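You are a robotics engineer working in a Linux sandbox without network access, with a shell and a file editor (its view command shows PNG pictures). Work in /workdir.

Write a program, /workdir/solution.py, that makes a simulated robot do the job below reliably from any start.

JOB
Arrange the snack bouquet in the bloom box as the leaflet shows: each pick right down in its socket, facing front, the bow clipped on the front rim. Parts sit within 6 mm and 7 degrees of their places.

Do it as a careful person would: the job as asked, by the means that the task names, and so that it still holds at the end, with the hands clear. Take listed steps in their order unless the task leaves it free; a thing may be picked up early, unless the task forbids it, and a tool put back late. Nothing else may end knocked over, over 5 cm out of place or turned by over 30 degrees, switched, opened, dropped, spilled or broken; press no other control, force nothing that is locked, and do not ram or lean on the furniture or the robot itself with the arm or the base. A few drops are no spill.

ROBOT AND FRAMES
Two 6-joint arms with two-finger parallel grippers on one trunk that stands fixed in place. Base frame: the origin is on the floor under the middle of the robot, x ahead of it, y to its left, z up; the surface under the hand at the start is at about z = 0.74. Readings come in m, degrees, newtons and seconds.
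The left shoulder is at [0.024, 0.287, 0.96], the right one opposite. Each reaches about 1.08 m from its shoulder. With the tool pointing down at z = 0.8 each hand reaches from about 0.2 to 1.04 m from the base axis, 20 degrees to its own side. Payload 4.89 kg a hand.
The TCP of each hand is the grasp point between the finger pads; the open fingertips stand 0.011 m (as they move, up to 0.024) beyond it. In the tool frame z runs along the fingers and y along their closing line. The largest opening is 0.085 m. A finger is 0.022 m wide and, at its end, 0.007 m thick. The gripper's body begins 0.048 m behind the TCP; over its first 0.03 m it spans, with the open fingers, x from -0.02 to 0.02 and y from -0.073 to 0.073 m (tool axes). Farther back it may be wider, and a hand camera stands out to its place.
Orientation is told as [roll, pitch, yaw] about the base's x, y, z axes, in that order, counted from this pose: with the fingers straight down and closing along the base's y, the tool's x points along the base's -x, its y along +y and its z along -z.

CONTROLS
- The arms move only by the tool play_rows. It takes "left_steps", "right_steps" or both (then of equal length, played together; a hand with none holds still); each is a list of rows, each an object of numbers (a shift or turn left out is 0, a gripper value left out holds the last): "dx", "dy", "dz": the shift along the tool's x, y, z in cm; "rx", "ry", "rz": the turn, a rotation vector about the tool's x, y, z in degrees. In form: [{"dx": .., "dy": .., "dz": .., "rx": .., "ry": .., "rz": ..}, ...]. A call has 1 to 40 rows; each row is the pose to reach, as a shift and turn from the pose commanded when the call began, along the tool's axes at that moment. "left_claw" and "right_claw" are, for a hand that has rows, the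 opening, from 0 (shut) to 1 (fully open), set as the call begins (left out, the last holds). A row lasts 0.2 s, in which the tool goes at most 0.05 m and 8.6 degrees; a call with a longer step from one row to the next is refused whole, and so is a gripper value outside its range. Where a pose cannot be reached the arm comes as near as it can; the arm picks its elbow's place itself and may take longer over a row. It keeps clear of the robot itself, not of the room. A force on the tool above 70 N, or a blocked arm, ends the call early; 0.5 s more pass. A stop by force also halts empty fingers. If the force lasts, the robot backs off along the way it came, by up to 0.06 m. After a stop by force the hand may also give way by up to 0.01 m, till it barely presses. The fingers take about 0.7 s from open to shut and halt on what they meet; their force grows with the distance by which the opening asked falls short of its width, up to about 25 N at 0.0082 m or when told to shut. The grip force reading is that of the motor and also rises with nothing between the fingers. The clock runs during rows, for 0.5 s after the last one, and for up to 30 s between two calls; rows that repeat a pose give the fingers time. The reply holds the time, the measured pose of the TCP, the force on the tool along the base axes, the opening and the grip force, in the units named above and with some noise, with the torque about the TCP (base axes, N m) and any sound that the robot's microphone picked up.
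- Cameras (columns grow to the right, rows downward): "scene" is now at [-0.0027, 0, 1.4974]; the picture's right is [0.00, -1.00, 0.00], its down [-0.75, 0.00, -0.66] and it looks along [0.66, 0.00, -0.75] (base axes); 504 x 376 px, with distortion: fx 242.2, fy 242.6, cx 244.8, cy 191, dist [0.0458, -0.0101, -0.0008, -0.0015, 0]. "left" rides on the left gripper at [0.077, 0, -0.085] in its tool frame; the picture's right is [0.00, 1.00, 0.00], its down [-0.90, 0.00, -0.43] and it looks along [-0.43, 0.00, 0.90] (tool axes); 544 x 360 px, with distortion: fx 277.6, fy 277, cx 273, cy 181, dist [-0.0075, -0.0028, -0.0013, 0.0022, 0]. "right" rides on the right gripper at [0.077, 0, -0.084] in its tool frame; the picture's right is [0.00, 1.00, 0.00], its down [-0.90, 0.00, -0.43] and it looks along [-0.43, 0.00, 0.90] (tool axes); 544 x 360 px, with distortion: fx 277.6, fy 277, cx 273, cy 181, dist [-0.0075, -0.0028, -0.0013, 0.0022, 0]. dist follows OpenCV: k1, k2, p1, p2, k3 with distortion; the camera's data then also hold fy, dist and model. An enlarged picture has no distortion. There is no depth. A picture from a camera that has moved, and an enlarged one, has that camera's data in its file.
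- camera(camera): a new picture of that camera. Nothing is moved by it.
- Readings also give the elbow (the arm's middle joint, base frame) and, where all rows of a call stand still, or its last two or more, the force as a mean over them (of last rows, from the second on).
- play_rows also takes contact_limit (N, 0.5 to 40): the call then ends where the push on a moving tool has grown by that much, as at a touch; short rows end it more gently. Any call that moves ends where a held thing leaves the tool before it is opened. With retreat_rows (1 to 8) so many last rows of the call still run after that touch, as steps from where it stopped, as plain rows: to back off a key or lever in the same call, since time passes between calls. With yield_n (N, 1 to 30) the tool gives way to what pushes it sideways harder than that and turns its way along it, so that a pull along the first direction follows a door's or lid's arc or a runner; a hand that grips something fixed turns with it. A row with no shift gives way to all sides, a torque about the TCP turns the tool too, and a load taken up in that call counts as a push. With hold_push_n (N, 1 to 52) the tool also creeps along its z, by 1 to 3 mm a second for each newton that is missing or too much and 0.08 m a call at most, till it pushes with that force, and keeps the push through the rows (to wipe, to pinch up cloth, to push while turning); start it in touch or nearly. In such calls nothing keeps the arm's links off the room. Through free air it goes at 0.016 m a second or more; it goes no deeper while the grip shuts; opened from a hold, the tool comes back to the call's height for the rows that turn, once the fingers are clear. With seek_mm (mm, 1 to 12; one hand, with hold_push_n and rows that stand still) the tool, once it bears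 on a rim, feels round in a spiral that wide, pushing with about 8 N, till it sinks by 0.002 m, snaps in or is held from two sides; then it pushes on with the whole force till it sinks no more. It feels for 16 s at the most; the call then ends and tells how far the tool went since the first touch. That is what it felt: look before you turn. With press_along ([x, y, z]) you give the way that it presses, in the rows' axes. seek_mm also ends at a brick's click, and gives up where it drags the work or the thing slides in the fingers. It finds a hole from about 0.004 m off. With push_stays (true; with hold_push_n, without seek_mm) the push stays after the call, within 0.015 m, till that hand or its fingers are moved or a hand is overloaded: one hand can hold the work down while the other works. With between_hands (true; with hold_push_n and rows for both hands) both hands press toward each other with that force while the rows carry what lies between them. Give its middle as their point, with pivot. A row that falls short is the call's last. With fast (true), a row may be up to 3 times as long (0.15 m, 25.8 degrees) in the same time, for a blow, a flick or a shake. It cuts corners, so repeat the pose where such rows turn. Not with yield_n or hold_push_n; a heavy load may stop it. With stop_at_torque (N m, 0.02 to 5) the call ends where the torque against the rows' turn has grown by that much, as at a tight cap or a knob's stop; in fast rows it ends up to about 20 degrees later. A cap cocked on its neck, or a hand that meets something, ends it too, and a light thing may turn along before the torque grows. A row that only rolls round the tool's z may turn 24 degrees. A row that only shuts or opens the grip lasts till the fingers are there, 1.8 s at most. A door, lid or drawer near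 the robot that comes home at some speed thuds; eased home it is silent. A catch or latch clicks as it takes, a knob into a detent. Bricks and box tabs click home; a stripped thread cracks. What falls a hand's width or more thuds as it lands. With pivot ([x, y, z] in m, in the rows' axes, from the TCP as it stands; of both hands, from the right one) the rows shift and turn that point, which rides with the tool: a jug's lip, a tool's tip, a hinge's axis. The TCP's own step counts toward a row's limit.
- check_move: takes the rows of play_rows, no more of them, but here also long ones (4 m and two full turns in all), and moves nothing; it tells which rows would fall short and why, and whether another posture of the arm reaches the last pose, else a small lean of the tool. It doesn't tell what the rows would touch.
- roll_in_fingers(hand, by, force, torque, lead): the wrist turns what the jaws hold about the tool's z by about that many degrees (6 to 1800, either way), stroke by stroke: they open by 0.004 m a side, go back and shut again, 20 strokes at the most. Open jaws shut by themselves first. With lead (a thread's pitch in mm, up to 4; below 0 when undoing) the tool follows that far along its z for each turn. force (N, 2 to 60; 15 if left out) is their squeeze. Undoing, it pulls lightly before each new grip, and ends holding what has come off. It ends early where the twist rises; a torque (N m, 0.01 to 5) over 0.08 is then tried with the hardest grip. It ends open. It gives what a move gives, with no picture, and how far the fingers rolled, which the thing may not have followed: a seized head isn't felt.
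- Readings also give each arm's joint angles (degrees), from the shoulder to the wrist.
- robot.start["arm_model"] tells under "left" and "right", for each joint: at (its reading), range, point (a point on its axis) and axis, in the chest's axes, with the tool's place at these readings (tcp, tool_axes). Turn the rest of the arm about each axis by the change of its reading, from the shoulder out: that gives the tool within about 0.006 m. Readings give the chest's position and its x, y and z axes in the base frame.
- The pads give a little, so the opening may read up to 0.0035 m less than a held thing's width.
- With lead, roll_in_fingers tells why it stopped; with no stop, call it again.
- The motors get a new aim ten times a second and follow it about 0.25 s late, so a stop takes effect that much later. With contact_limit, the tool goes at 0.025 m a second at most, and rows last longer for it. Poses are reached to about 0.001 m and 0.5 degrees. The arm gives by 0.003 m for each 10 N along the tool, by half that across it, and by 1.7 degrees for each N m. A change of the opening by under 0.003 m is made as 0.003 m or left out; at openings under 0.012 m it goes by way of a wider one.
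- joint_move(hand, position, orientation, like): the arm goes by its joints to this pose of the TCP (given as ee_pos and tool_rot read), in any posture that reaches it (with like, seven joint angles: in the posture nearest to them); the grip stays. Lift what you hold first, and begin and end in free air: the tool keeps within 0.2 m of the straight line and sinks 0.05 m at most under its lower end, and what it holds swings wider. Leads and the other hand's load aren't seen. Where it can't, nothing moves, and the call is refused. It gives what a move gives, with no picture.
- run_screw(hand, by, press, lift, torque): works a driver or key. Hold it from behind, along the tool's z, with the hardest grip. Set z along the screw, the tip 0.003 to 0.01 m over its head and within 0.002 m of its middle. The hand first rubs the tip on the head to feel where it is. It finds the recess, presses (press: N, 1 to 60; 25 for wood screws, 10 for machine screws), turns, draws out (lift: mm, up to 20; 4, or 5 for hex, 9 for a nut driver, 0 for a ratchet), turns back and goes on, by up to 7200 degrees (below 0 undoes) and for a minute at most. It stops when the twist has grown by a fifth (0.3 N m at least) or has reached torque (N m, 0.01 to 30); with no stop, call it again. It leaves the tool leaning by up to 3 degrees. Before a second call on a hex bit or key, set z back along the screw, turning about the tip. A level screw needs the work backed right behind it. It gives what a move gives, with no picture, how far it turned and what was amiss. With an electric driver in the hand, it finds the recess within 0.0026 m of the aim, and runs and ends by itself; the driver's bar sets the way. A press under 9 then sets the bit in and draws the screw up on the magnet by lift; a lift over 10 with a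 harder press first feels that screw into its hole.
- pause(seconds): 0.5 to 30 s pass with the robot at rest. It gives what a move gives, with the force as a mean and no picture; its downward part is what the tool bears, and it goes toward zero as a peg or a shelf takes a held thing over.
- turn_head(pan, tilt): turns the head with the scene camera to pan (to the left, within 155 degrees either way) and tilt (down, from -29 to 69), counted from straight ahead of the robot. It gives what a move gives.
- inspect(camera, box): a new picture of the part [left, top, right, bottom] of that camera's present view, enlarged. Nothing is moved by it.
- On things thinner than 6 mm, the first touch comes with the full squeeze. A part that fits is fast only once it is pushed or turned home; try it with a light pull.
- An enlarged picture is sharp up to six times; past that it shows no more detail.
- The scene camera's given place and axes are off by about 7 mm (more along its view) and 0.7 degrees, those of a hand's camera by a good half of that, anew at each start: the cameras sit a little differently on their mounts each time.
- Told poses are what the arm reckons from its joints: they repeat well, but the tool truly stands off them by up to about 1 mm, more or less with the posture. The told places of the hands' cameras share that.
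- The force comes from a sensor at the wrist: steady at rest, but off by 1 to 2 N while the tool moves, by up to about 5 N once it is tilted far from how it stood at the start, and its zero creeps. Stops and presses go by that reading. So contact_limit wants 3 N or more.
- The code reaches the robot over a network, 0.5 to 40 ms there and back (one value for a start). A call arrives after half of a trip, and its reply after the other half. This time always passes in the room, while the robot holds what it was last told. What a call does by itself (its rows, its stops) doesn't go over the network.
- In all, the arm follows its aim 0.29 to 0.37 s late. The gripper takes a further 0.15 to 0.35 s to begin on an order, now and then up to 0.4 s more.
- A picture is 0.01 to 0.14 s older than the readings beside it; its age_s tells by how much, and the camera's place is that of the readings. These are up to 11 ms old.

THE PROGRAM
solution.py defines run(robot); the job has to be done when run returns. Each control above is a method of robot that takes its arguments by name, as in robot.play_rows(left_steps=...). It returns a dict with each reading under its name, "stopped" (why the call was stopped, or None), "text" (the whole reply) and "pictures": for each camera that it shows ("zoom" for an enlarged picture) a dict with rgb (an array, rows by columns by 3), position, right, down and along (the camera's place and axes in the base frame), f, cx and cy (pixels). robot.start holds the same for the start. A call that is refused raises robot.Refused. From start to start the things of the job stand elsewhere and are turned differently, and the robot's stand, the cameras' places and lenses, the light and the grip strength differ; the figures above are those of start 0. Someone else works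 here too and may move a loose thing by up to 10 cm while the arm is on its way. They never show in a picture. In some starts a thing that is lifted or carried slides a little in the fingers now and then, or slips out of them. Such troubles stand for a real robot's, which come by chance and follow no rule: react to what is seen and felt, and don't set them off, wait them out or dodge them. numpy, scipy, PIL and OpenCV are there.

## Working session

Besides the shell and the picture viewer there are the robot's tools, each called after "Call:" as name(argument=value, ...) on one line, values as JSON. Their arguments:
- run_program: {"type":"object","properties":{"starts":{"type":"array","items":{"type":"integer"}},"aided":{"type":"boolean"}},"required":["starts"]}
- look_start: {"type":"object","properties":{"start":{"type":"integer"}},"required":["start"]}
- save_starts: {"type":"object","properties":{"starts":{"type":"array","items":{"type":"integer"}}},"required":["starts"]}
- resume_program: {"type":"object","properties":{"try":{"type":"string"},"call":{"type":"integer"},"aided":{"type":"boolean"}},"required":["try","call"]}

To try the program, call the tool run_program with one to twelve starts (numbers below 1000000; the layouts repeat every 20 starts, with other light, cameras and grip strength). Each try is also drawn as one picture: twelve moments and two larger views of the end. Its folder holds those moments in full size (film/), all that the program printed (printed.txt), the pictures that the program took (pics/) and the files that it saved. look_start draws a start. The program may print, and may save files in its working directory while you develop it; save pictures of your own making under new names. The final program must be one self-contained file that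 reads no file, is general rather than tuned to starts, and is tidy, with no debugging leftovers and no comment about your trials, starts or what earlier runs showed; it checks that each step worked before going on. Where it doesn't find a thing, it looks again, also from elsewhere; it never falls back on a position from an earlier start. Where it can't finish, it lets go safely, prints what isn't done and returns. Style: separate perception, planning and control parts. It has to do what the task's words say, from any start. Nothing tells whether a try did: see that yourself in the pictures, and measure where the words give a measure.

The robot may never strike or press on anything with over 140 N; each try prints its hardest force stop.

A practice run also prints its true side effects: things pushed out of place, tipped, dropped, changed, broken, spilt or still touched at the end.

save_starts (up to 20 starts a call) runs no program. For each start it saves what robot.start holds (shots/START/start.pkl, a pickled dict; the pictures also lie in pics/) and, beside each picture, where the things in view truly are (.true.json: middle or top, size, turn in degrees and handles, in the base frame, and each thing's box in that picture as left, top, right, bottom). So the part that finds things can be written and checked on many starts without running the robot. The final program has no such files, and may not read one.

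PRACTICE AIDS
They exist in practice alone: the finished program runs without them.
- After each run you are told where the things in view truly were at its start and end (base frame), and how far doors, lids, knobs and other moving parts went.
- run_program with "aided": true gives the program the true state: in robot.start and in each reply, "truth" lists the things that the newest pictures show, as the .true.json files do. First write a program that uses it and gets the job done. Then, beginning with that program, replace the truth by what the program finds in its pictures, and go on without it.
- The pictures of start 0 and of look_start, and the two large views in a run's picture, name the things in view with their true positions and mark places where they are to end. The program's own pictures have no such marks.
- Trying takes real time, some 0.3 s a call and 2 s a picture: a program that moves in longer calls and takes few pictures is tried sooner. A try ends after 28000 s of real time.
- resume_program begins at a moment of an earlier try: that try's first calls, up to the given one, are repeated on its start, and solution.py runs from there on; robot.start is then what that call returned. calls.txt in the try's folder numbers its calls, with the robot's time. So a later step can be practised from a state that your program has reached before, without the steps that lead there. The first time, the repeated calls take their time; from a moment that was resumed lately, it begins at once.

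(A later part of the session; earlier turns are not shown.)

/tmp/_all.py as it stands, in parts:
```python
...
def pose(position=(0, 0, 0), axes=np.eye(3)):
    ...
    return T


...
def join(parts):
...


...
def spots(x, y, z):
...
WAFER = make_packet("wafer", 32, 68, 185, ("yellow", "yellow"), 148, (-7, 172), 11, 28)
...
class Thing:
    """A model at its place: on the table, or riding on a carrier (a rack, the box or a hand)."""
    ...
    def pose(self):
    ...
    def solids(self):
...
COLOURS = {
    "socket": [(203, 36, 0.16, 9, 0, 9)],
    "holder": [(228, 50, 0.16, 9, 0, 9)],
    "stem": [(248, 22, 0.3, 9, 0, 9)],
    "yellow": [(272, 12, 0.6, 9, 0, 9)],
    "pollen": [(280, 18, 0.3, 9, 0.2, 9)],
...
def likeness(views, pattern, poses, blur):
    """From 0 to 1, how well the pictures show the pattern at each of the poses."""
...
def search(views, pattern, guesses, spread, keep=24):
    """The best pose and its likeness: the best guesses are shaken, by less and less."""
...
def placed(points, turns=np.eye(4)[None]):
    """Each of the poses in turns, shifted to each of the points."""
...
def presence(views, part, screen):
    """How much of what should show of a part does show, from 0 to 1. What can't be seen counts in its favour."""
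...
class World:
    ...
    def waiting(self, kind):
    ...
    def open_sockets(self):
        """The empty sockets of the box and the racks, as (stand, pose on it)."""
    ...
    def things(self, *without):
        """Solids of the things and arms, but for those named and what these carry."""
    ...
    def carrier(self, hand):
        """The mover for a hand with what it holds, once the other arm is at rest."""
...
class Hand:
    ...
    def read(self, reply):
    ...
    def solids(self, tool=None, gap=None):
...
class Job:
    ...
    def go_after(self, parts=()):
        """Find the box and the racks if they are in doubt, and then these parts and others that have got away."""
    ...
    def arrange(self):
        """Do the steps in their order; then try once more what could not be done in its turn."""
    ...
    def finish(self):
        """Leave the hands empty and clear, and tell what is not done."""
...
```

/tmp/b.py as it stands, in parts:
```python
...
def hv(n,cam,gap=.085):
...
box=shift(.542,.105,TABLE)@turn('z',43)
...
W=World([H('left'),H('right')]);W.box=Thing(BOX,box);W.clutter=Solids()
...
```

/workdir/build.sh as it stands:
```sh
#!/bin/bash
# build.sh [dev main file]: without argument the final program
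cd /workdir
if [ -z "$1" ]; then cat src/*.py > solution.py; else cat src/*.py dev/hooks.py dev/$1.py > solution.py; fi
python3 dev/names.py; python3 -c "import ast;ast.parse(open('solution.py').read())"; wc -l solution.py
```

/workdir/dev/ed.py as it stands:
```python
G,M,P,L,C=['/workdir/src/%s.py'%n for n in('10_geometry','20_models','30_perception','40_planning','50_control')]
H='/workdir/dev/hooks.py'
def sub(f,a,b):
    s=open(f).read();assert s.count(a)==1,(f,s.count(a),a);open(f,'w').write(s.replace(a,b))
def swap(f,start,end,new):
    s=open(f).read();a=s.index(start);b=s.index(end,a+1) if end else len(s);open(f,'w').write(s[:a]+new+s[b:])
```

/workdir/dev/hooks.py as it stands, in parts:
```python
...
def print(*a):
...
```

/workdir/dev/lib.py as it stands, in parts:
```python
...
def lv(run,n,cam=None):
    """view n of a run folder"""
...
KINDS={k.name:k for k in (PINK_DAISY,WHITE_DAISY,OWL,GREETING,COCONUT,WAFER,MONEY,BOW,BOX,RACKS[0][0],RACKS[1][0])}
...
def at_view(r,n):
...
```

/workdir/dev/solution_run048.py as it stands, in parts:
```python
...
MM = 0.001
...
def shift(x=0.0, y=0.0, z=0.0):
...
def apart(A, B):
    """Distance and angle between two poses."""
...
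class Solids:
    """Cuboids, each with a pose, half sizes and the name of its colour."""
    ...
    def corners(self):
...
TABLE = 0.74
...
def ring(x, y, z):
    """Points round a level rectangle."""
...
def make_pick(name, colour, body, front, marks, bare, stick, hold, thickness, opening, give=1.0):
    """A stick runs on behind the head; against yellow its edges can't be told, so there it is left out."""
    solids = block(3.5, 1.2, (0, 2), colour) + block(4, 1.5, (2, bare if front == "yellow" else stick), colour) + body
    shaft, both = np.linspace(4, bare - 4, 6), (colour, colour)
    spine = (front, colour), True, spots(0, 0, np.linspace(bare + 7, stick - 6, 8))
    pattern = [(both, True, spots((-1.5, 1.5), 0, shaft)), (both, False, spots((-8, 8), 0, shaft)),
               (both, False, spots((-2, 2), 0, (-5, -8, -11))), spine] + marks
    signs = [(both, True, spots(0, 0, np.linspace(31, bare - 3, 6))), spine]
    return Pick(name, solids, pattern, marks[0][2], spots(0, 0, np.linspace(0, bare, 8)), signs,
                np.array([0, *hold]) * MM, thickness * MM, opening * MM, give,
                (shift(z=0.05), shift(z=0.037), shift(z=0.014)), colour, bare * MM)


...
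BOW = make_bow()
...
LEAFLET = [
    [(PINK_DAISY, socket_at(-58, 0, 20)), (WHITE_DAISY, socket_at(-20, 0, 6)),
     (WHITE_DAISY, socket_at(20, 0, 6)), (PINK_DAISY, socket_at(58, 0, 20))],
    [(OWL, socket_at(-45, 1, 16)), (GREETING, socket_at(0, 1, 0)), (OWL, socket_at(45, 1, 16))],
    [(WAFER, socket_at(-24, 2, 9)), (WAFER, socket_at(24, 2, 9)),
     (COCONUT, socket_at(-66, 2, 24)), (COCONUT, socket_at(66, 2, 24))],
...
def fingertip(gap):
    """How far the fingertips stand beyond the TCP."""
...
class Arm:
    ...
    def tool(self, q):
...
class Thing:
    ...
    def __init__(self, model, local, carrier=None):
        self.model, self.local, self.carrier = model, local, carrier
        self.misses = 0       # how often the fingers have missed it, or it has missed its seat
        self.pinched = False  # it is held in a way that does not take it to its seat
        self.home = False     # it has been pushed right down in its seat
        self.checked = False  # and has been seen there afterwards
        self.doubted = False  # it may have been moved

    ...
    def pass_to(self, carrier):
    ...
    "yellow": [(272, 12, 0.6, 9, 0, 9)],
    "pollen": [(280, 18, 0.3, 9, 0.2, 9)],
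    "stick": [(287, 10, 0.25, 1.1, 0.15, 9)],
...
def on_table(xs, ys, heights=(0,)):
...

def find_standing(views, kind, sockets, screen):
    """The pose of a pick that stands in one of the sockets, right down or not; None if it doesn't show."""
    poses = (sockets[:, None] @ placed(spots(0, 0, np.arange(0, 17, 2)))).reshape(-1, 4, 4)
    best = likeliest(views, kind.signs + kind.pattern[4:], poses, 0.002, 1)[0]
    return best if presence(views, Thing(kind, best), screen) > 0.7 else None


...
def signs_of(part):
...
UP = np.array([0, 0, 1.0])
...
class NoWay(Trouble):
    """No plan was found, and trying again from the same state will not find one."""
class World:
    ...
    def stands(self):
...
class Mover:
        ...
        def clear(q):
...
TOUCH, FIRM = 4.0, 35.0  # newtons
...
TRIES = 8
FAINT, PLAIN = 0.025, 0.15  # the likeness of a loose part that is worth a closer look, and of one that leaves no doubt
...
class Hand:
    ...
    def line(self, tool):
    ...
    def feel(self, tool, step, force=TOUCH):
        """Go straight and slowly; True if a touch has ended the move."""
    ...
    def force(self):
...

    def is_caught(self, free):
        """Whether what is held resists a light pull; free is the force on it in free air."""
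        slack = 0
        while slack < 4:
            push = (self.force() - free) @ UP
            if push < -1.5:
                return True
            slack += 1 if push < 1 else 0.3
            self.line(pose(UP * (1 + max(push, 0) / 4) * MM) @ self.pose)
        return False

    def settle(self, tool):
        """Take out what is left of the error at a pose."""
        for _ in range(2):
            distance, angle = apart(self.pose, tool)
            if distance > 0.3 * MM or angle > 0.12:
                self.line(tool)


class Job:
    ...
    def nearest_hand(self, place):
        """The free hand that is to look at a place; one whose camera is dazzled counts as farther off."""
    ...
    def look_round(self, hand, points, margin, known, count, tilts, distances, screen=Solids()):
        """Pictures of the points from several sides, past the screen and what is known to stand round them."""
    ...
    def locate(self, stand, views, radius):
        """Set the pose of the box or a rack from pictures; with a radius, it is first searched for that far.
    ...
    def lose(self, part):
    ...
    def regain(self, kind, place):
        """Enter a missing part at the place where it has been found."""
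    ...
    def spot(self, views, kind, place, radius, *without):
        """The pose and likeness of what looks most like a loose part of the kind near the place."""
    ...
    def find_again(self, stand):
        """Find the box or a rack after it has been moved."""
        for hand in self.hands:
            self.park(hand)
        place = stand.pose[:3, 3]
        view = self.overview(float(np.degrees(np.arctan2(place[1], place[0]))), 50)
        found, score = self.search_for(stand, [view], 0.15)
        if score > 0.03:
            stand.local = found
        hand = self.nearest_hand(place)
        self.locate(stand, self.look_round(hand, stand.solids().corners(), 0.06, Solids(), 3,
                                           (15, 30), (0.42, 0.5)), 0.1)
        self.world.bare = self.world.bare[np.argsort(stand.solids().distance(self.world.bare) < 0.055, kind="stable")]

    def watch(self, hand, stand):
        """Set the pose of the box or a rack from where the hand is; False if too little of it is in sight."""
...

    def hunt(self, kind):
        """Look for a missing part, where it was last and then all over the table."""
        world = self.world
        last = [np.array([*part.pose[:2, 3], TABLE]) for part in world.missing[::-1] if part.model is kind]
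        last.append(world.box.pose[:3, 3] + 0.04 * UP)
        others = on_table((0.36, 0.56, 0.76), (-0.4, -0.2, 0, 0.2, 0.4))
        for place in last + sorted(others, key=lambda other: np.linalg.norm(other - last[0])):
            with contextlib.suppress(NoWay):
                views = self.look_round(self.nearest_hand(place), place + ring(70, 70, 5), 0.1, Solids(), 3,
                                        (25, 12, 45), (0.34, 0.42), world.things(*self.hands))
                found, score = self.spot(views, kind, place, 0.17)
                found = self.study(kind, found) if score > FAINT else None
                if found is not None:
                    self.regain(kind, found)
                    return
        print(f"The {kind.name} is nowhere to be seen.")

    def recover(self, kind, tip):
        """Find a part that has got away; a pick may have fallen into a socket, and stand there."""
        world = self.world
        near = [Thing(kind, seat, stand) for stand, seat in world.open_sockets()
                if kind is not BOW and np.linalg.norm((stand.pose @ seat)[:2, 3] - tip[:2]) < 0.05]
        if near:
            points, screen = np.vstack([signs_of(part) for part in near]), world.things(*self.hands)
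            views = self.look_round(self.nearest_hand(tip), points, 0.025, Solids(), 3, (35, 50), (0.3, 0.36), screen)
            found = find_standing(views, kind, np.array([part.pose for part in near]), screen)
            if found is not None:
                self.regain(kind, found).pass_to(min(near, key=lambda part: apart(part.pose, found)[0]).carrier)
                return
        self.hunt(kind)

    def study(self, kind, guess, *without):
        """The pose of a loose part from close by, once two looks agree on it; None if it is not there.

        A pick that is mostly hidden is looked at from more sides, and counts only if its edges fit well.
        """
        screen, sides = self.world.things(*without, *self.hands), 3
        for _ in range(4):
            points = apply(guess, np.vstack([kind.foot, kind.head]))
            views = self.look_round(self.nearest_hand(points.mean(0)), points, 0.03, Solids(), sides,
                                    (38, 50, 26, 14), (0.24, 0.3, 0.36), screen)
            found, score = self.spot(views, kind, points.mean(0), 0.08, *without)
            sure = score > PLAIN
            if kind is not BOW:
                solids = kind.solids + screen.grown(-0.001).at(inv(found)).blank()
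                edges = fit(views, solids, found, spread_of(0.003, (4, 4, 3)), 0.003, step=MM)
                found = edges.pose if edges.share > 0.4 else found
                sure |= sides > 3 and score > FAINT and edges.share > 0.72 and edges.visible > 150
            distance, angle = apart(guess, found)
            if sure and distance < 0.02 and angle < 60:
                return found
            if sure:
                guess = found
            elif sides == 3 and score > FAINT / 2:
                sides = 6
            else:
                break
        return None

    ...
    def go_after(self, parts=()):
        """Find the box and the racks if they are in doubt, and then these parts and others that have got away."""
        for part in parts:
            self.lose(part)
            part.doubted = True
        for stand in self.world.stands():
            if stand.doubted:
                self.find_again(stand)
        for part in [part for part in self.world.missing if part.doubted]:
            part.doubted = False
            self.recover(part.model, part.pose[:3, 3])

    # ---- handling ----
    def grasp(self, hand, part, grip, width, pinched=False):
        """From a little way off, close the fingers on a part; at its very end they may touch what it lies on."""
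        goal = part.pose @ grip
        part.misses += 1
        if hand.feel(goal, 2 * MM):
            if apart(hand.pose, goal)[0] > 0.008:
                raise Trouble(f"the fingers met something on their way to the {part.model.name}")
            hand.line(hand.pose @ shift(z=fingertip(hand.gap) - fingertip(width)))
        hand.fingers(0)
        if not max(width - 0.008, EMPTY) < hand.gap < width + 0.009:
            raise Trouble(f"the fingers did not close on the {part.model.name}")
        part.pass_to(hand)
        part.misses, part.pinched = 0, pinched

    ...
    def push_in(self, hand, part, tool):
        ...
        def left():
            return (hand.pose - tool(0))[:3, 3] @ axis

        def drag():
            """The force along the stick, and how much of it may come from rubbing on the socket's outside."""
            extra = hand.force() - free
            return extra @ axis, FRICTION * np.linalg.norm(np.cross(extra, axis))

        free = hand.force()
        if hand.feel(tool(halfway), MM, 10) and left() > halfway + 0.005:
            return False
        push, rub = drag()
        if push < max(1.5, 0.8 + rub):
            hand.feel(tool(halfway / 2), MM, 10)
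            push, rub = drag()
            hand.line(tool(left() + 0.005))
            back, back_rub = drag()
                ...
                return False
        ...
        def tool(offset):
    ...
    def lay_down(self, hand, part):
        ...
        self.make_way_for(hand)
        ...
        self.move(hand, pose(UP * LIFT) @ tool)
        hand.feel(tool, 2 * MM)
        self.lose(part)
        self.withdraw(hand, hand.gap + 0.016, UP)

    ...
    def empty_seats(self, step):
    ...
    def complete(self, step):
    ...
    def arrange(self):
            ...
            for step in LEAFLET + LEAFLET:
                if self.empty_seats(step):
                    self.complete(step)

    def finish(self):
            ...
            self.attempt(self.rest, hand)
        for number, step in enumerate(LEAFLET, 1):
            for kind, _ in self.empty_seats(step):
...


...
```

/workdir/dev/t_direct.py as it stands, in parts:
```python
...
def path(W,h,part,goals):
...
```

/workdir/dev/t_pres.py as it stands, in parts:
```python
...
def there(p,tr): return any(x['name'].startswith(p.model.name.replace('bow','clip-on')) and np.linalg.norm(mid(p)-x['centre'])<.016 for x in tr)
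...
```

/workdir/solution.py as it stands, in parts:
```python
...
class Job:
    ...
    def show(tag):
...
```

```bash
cd /workdir && cat > /tmp/c.py <<'E'
exec(open('/tmp/b.py').read())
import dataclasses
COLOURS['label']=[(262,36,0.12,9,0.4,9)]
W2=dataclasses.replace(WAFER,signs=[WAFER.signs[0],(('label','stick'),True,WAFER.signs[1][2])])
def stickonly(k): return dataclasses.replace(k,signs=k.signs[:1])
def ev(vs,kind,sockets,screen):
    poses=(sockets[:,None]@placed(spots(0,0,np.arange(0,17,2)))).reshape(-1,4,4)
    out=[]
    for k in [kind]+[W2]*(kind is WAFER):
        i=likeness(vs,k.signs+k.pattern[4:],poses,.002).argmax();b=poses[i]
        out.append('z%d %.2f/%.2f'%(i%9*2,presence(vs,Thing(k,b),screen),presence(vs,Thing(stickonly(k),b),screen)))
    return ' '.join(out)
ws=[p for p in W.parts if p.model is WAFER];W.parts=[p for p in W.parts if p.model is not WAFER]
w=min(ws,key=lambda p:p.pose[1,3]);e=max(ws,key=lambda p:p.pose[1,3])
for ns in((557,559,561),(563,566,569),(571,573,575),(577,580,582),(584,586,588)):
    vs=[hv(n,camL) for n in ns];print('150 +',ev(vs,WAFER,w.pose[None],W.things(*W.hands)),' -',ev(vs,WAFER,e.pose[None],W.things(*W.hands)+w.solids()),
     ' others',[(p.model.name[:3],ev(vs,p.model,p.pose[None],W.things(p,*W.hands)+w.solids())) for p in W.parts[2:]])
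for f in sorted(glob.glob('runs/0[2-4][0-9]*/log.txt')):
    if int(f[5:8])<25: continue
    for l in open(f):
        m=re.search(r'find_standing v(\d+)-(\d+) (.*) -> (.*)',l)
        if m:
            r=f[:-8]
            try: v,Wd=at_view(r,int(m[1]))
            except Exception as e: continue
            vs=[lv(r,n) for n in range(int(m[1]),int(m[2])+1)];k=KINDS[m[3]]
            tips=[p.pose[:2,3] for p in Wd.missing if p.model is k]
            S=np.array([st.pose@s for st,s in Wd.open_sockets() if min(np.linalg.norm((st.pose@s)[:2,3]-t) for t in tips)<.05])
            if len(S): print(r[5:].replace('start',''),m[3][:5],'+' if m[4].strip() else '-',ev(vs,k,S,Wd.things(*Wd.hands)),end=' | ')
E
python3 /tmp/c.py
```

```text
150 + z0 0.63/0.81 z0 0.74/0.81  - z8 0.18/0.22 z8 0.18/0.22  others [('mon', 'z16 1.00/1.00'), ('coc', 'z14 1.00/1.00'), ('mon', 'z16 1.00/1.00')]
150 + z6 0.68/0.99 z0 0.96/1.00  - z0 0.15/0.27 z0 0.15/0.27  others [('mon', 'z0 0.80/0.91'), ('coc', 'z0 0.61/0.48'), ('mon', 'z8 0.89/0.86')]
150 + z0 0.83/0.97 z0 0.83/0.97  - z0 0.77/0.97 z0 0.77/0.97  others [('mon', 'z0 0.94/0.91'), ('coc', 'z8 1.00/1.00'), ('mon', 'z2 0.80/0.89')]
150 + z8 0.72/0.94 z0 0.95/0.94  - z2 0.19/1.00 z2 0.42/1.00  others [('mon', 'z12 1.00/1.00'), ('coc', 'z0 0.78/0.68'), ('mon', 'z0 0.73/0.89')]
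150 + z0 0.81/0.99 z0 0.81/0.99  - z0 0.83/0.94 z0 0.83/0.94  others [('mon', 'z16 0.81/0.75'), ('coc', 'z6 1.00/1.00'), ('mon', 'z0 0.92/0.92')]
025_17 owl - z0 0.43/0.90 | 025_18 white - z16 0.17/0.19 | 025_18 money + z0 0.77/1.00 | 025_2 white - z16 0.08/0.11 | 025_2 money - z0 0.31/0.67 | 025_4 white + z12 0.77/0.85 | 025_7 owl - z0 0.08/0.17 | 026_40 pink  - z16 0.22/0.12 | 026_40 cocon - z8 0.11/0.17 | 026_40 white - z0 0.66/0.66 | 026_40 white - z0 0.59/0.59 | 026_51 pink  - z0 0.05/0.10 | 026_51 owl - z16 0.10/0.14 | 026_56 wafer - z16 0.37/0.35 z16 0.37/0.35 | 028_63 pink  + z0 0.89/0.81 | 029_73 owl - z0 0.28/0.12 | 029_73 money - z0 0.18/0.24 | 029_75 white - z0 0.08/0.14 | 029_76 owl - z0 0.41/0.65 | 029_78 owl - z10 0.20/0.43 | 029_78 owl - z0 0.13/0.14 | 029_78 wafer - z16 0.12/0.25 z16 0.15/0.25 | 029_78 money - z8 0.12/0.23 | 029_79 pink  - z16 0.11/0.11 | 031_79 cocon - z10 0.05/0.10 | 031_87 white - z8 0.32/0.50 | 032_89 owl - z0 0.26/0.20 | 032_89 cocon - z10 0.14/0.16 | 032_90 owl - z16 0.14/0.17 | 032_90 wafer - z4 0.27/0.37 z4 0.27/0.37 | 032_91 pink  - z16 0.05/0.10 | 032_91 pink  - z12 0.07/0.10 | 032_92 greet - z16 0.27/0.27 | 032_92 wafer - z16 0.24/0.22 z16 0.24/0.22 | 032_93 owl + z0 0.99/1.00 | 032_93 greet - z14 0.41/0.34 | 032_93 wafer - z0 0.08/0.17 z0 0.08/0.17 | 032_94 money - z4 0.49/0.76 | 032_95 pink  - z0 0.05/0.10 | 032_95 wafer - z14 0.11/0.13 z14 0.13/0.13 | 032_96 greet - z6 0.05/0.10 | 032_97 pink  - z0 0.07/0.15 | 035_114 greet - z8 0.10/0.21 | 
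```

```bash
cd /workdir && python3 - <<'E'
import sys
sys.path.insert(0,'/workdir/dev')
from ed import *
# pull test all the way up
swap(C,"    def is_caught(self, free):","    def settle(self, tool):",'''    def is_caught(self, free, top):
        """Whether what is held resists a light pull on its way up to a height; free is the force on it in free air."""
        for _ in range(20):
            push = (self.force() - free) @ UP
            if push < -1.5 or self.pose[2, 3] > top:
                break
            self.line(pose(UP * (1 + max(push, 0) / 4) * MM) @ self.pose)
        return push < -1.5

''')
sub(C,'''        free = hand.force()
        hand.feel(tool(part.model.way_in[2][2, 3]), MM, FIRM)
        return hand.is_caught(free)
''','''        free, (_, over, halfway) = hand.force(), part.model.way_in
        hand.feel(tool(halfway[2, 3]), MM, FIRM)
        return hand.is_caught(free, tool(over[2, 3] - 2 * MM)[2, 3])
''')
# fingers never move while they touch
sub(C,'''        """From a little way off, close the fingers on a part; at its very end they may touch what it lies on."""''',
'''        """From a little way off, close the fingers on a part; if they touch what it lies on, they first get clear."""''')
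sub(C,"hand.line(hand.pose @ shift(z=fingertip(hand.gap) - fingertip(width)))","hand.line(hand.pose @ shift(z=fingertip(hand.gap) - fingertip(width) - MM))")
sub(C,'''        hand.feel(tool, 2 * MM)
        self.lose(part)''','''        if hand.feel(tool, 2 * MM):
            hand.line(pose(UP * MM) @ hand.pose)
        self.lose(part)''')
# the wafer's label
sub(P,'''    "pollen":''','''    "label": [(262, 36, 0.12, 9, 0.4, 9)],
    "pollen":''')
sub(M,'''    """A stick runs on behind the head; against yellow its edges can't be told, so there it is left out."""''',
'''    """A stick runs on behind the head.

    Against the yellow packet its edges can't be told, so there it is left out; in front of it is that packet's label.
    """''')
sub(M,'''    signs = [(both, True, spots(0, 0, np.linspace(31, bare - 3, 6))), spine]
''','''    signs = [(both, True, spots(0, 0, np.linspace(31, bare - 3, 6))),
             (("label" if front == "yellow" else front, colour), *spine[1:])]
''')
# sockets: a second look after a vain hunt
sub(P,"def find_standing(views, kind, sockets, screen):","def find_standing(views, kind, sockets, screen, least):")
sub(P,'''right down or not; None if it doesn't show."""
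    poses = (sockets''','''right down or not; None if less than least of it shows."""
    poses = (sockets''')
sub(P,"screen) > 0.7 else None","screen) > least else None")
swap(C,"    def hunt(self, kind):","    def study(self, kind, guess, *without):",'''    def hunt(self, kind):
        """Look for a missing part: where it was last, all over the table, and in the end once more in the sockets."""
        world = self.world
        last = [np.array([*part.pose[:2, 3], TABLE]) for part in world.missing[::-1] if part.model is kind]
        first = last + [world.box.pose[:3, 3] + 0.04 * UP]
        others = on_table((0.36, 0.56, 0.76), (-0.4, -0.2, 0, 0.2, 0.4))
        for place in first + sorted(others, key=lambda other: np.linalg.norm(other - first[0])):
            with contextlib.suppress(NoWay):
                views = self.look_round(self.nearest_hand(place), place + ring(70, 70, 5), 0.1, Solids(), 3,
                                        (25, 12, 45), (0.34, 0.42), world.things(*self.hands))
                found, score = self.spot(views, kind, place, 0.17)
                found = self.study(kind, found) if score > FAINT else None
                if found is not None:
                    self.regain(kind, found)
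                    return
        if not any(self.look_in_sockets(kind, place, 5, 0.55) for place in last):
            print(f"The {kind.name} is nowhere to be seen.")

    def look_in_sockets(self, kind, tip, sides, least):
        """Whether a missing pick has fallen into a socket near where its tip was, and is seen standing there."""
        world = self.world
        near = [Thing(kind, seat, stand) for stand, seat in world.open_sockets()
                if kind is not BOW and np.linalg.norm((stand.pose @ seat)[:2, 3] - tip[:2]) < 0.05]
        if not near:
            return False
        points, screen = np.vstack([signs_of(part) for part in near]), world.things(*self.hands)
        views = self.look_round(self.nearest_hand(tip), points, 0.025, Solids(), sides, (35, 50), (0.3, 0.36), screen)
        found = find_standing(views, kind, np.array([part.pose for part in near]), screen, least)
        if found is not None:
            self.regain(kind, found).pass_to(min(near, key=lambda part: apart(part.pose, found)[0]).carrier)
        return found is not None

''')
sub(C,'''            self.recover(part.model, part.pose[:3, 3])
''','''            if not self.look_in_sockets(part.model, part.pose[:3, 3], 3, 0.7):
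                self.hunt(part.model)
''')
# give up on a stand that is not to be found
sub(C,'''        """Find the box or a rack after it has been moved."""
''','''        """Find the box or a rack after it has been moved."""
        if stand.misses >= TRIES:
            raise NoWay(f"the {stand.model.name} is not to be found")
''')
sub(C,'''        hand = self.nearest_hand(place)
        self.locate(stand, self.look_round(hand, stand.solids().corners(), 0.06, Solids(), 3,
                                           (15, 30), (0.42, 0.5)), 0.1)
''','''        hand = self.nearest_hand(place)
        views = self.look_round(hand, stand.solids().corners(), 0.06, Solids(), 3, (15, 30), (0.42, 0.5))
        stand.misses += 1
        self.locate(stand, views, 0.1)
        stand.misses = 0
''')
sub(C,'''                if self.empty_seats(step):
                    self.complete(step)''','''                if self.empty_seats(step) and all(stand.misses < TRIES for stand in self.world.stands()):
                    self.complete(step)''')
sub(C,'''        for number, step in enumerate(LEAFLET, 1):''','''        for stand in self.world.stands():
            if stand.doubted:
                print(f"Not done: the {stand.model.name} has not been found again, and may have been upset.")
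        for number, step in enumerate(LEAFLET, 1):''')
sub(M,"# how often the fingers have missed it, or it has missed its seat","# how often the fingers or a search have missed it, or it has missed its seat")
E
grep -n "recover\b" src/*.py dev/hooks.py dev/main_*.py; ./build.sh; awk 'length>120{print FILENAME": "FNR": "length}' solution.py; diff dev/solution_run048.py solution.py | grep -c '^[<>]'; sed -n '/def is_caught/,/def settle/p' solution.py; ls dev/main_*; grep -n "sides" solution.py | cut -c1-140
```

```text
2252 solution.py
89
    def is_caught(self, free, top):
        """Whether what is held resists a light pull on its way up to a height; free is the force on it in free air."""
        for _ in range(20):
            push = (self.force() - free) @ UP
            if push < -1.5 or self.pose[2, 3] > top:
                break
            self.line(pose(UP * (1 + max(push, 0) / 4) * MM) @ self.pose)
        return push < -1.5

    def settle(self, tool):
dev/main_bow.py
dev/main_check.py
dev/main_loose.py
dev/main_moved.py
dev/main_over.py
dev/main_stress.py
dev/main_survey.py
dev/main_try.py
139:    """A cuboid from its spans in millimetres; a single number spans that far to both sides."""
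580:def sides(colours, T):
599:            for name, weight in sides(colours, T):
852:        for name, weight in sides(colours, inv(view.pose) @ part.pose):
1160:    """Tool poses for seeing the points from different sides, as near the first tilt as can be."""
1607:        """Pictures of the points from several sides, past the screen and what is known to stand round them."""
1797:    def look_in_sockets(self, kind, tip, sides, least):
1805:        views = self.look_round(self.nearest_hand(tip), points, 0.025, Solids(), sides, (35, 50), (0.3, 0.36), screen)
1814:        A pick that is mostly hidden is looked at from more sides, and counts only if its edges fit well.
1816:        screen, sides = self.world.things(*without, *self.hands), 3
1819:            views = self.look_round(self.nearest_hand(points.mean(0)), points, 0.03, Solids(), sides,
1827:                sure |= sides > 3 and score > FAINT and edges.share > 0.72 and edges.visible > 150
1833:            elif sides == 3 and score > FAINT / 2:
1834:                sides = 6
1855:        """Look from several sides at what has newly been put in the box, and go after what does not stand there."""
```

```bash
cd /workdir && cat > /tmp/c.py <<'E'
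exec(open('/tmp/b.py').read())
J=Job.__new__(Job);J.world=W;J.hands=W.hands
for h in W.hands: h.eye=camL
ws=sorted([p for p in W.parts if p.model is WAFER],key=lambda p:p.pose[1,3]);W.parts.remove(ws[1]);J.lose(ws[0]);ws[0].doubted=True
J.look_round=lambda *a:[hv(n,camL) for n in (557,559,561)]
J.go_after();print([(p.carrier.model.name,p.local[:3,3]) for p in W.waiting(WAFER)],W.missing)
J.lose(W.waiting(WAFER)[0]);J.spot=lambda *a:(None,0);J.hunt(WAFER);print(len(W.waiting(WAFER)),W.missing)
W.missing.append(ws[1]);J.hunt(WAFER);W.missing=[Thing(BOW,box)];J.hunt(BOW)
# a box that is not to be found
W.box.doubted=True;J.park=J.rest=lambda h:None;J.overview=lambda *a:None;J.search_for=lambda *a:(W.racks[1].pose,0);J.survey=lambda:None
import io,collections
o=io.StringIO()
with contextlib.redirect_stdout(o): J.arrange();J.finish()
print(collections.Counter(o.getvalue().split('\n')))
E
python3 /tmp/c.py
```

```text
[('snack rack', array([ 0.05, -0.03,  0.02]))] []
1 []
The wafer is nowhere to be seen.
The bow is nowhere to be seen.
Counter({'Trouble: the bloom box is not to be found.': 12, 'Trouble: the bloom box is not where it was.': 6, 'The pink daisy is nowhere to be seen.': 4, 'The white daisy is nowhere to be seen.': 4, 'Not done: in step 4, one money is not in its place.': 3, 'Not done: in step 1, one pink daisy is not in its place.': 2, 'Not done: in step 1, one white daisy is not in its place.': 2, 'Not done: in step 2, one owl is not in its place.': 2, 'Not done: in step 3, one wafer is not in its place.': 2, 'Not done: in step 3, one coconut is not in its place.': 2, 'Not done: the bloom box has not been found again, and may have been upset.': 1, 'Not done: in step 2, one greeting is not in its place.': 1, 'Not done: in step 5, one bow is not in its place.': 1,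 '': 1})
```

```bash
cd /workdir && ./build.sh && cp solution.py dev/solution_run052.py && rm -rf dev/src_run052 && cp -r src dev/src_run052 && tail -8 solution.py
```

```text
2252 solution.py


def run(robot):
    job = Job(robot)
    try:
        job.arrange()
    finally:
        job.finish()
```

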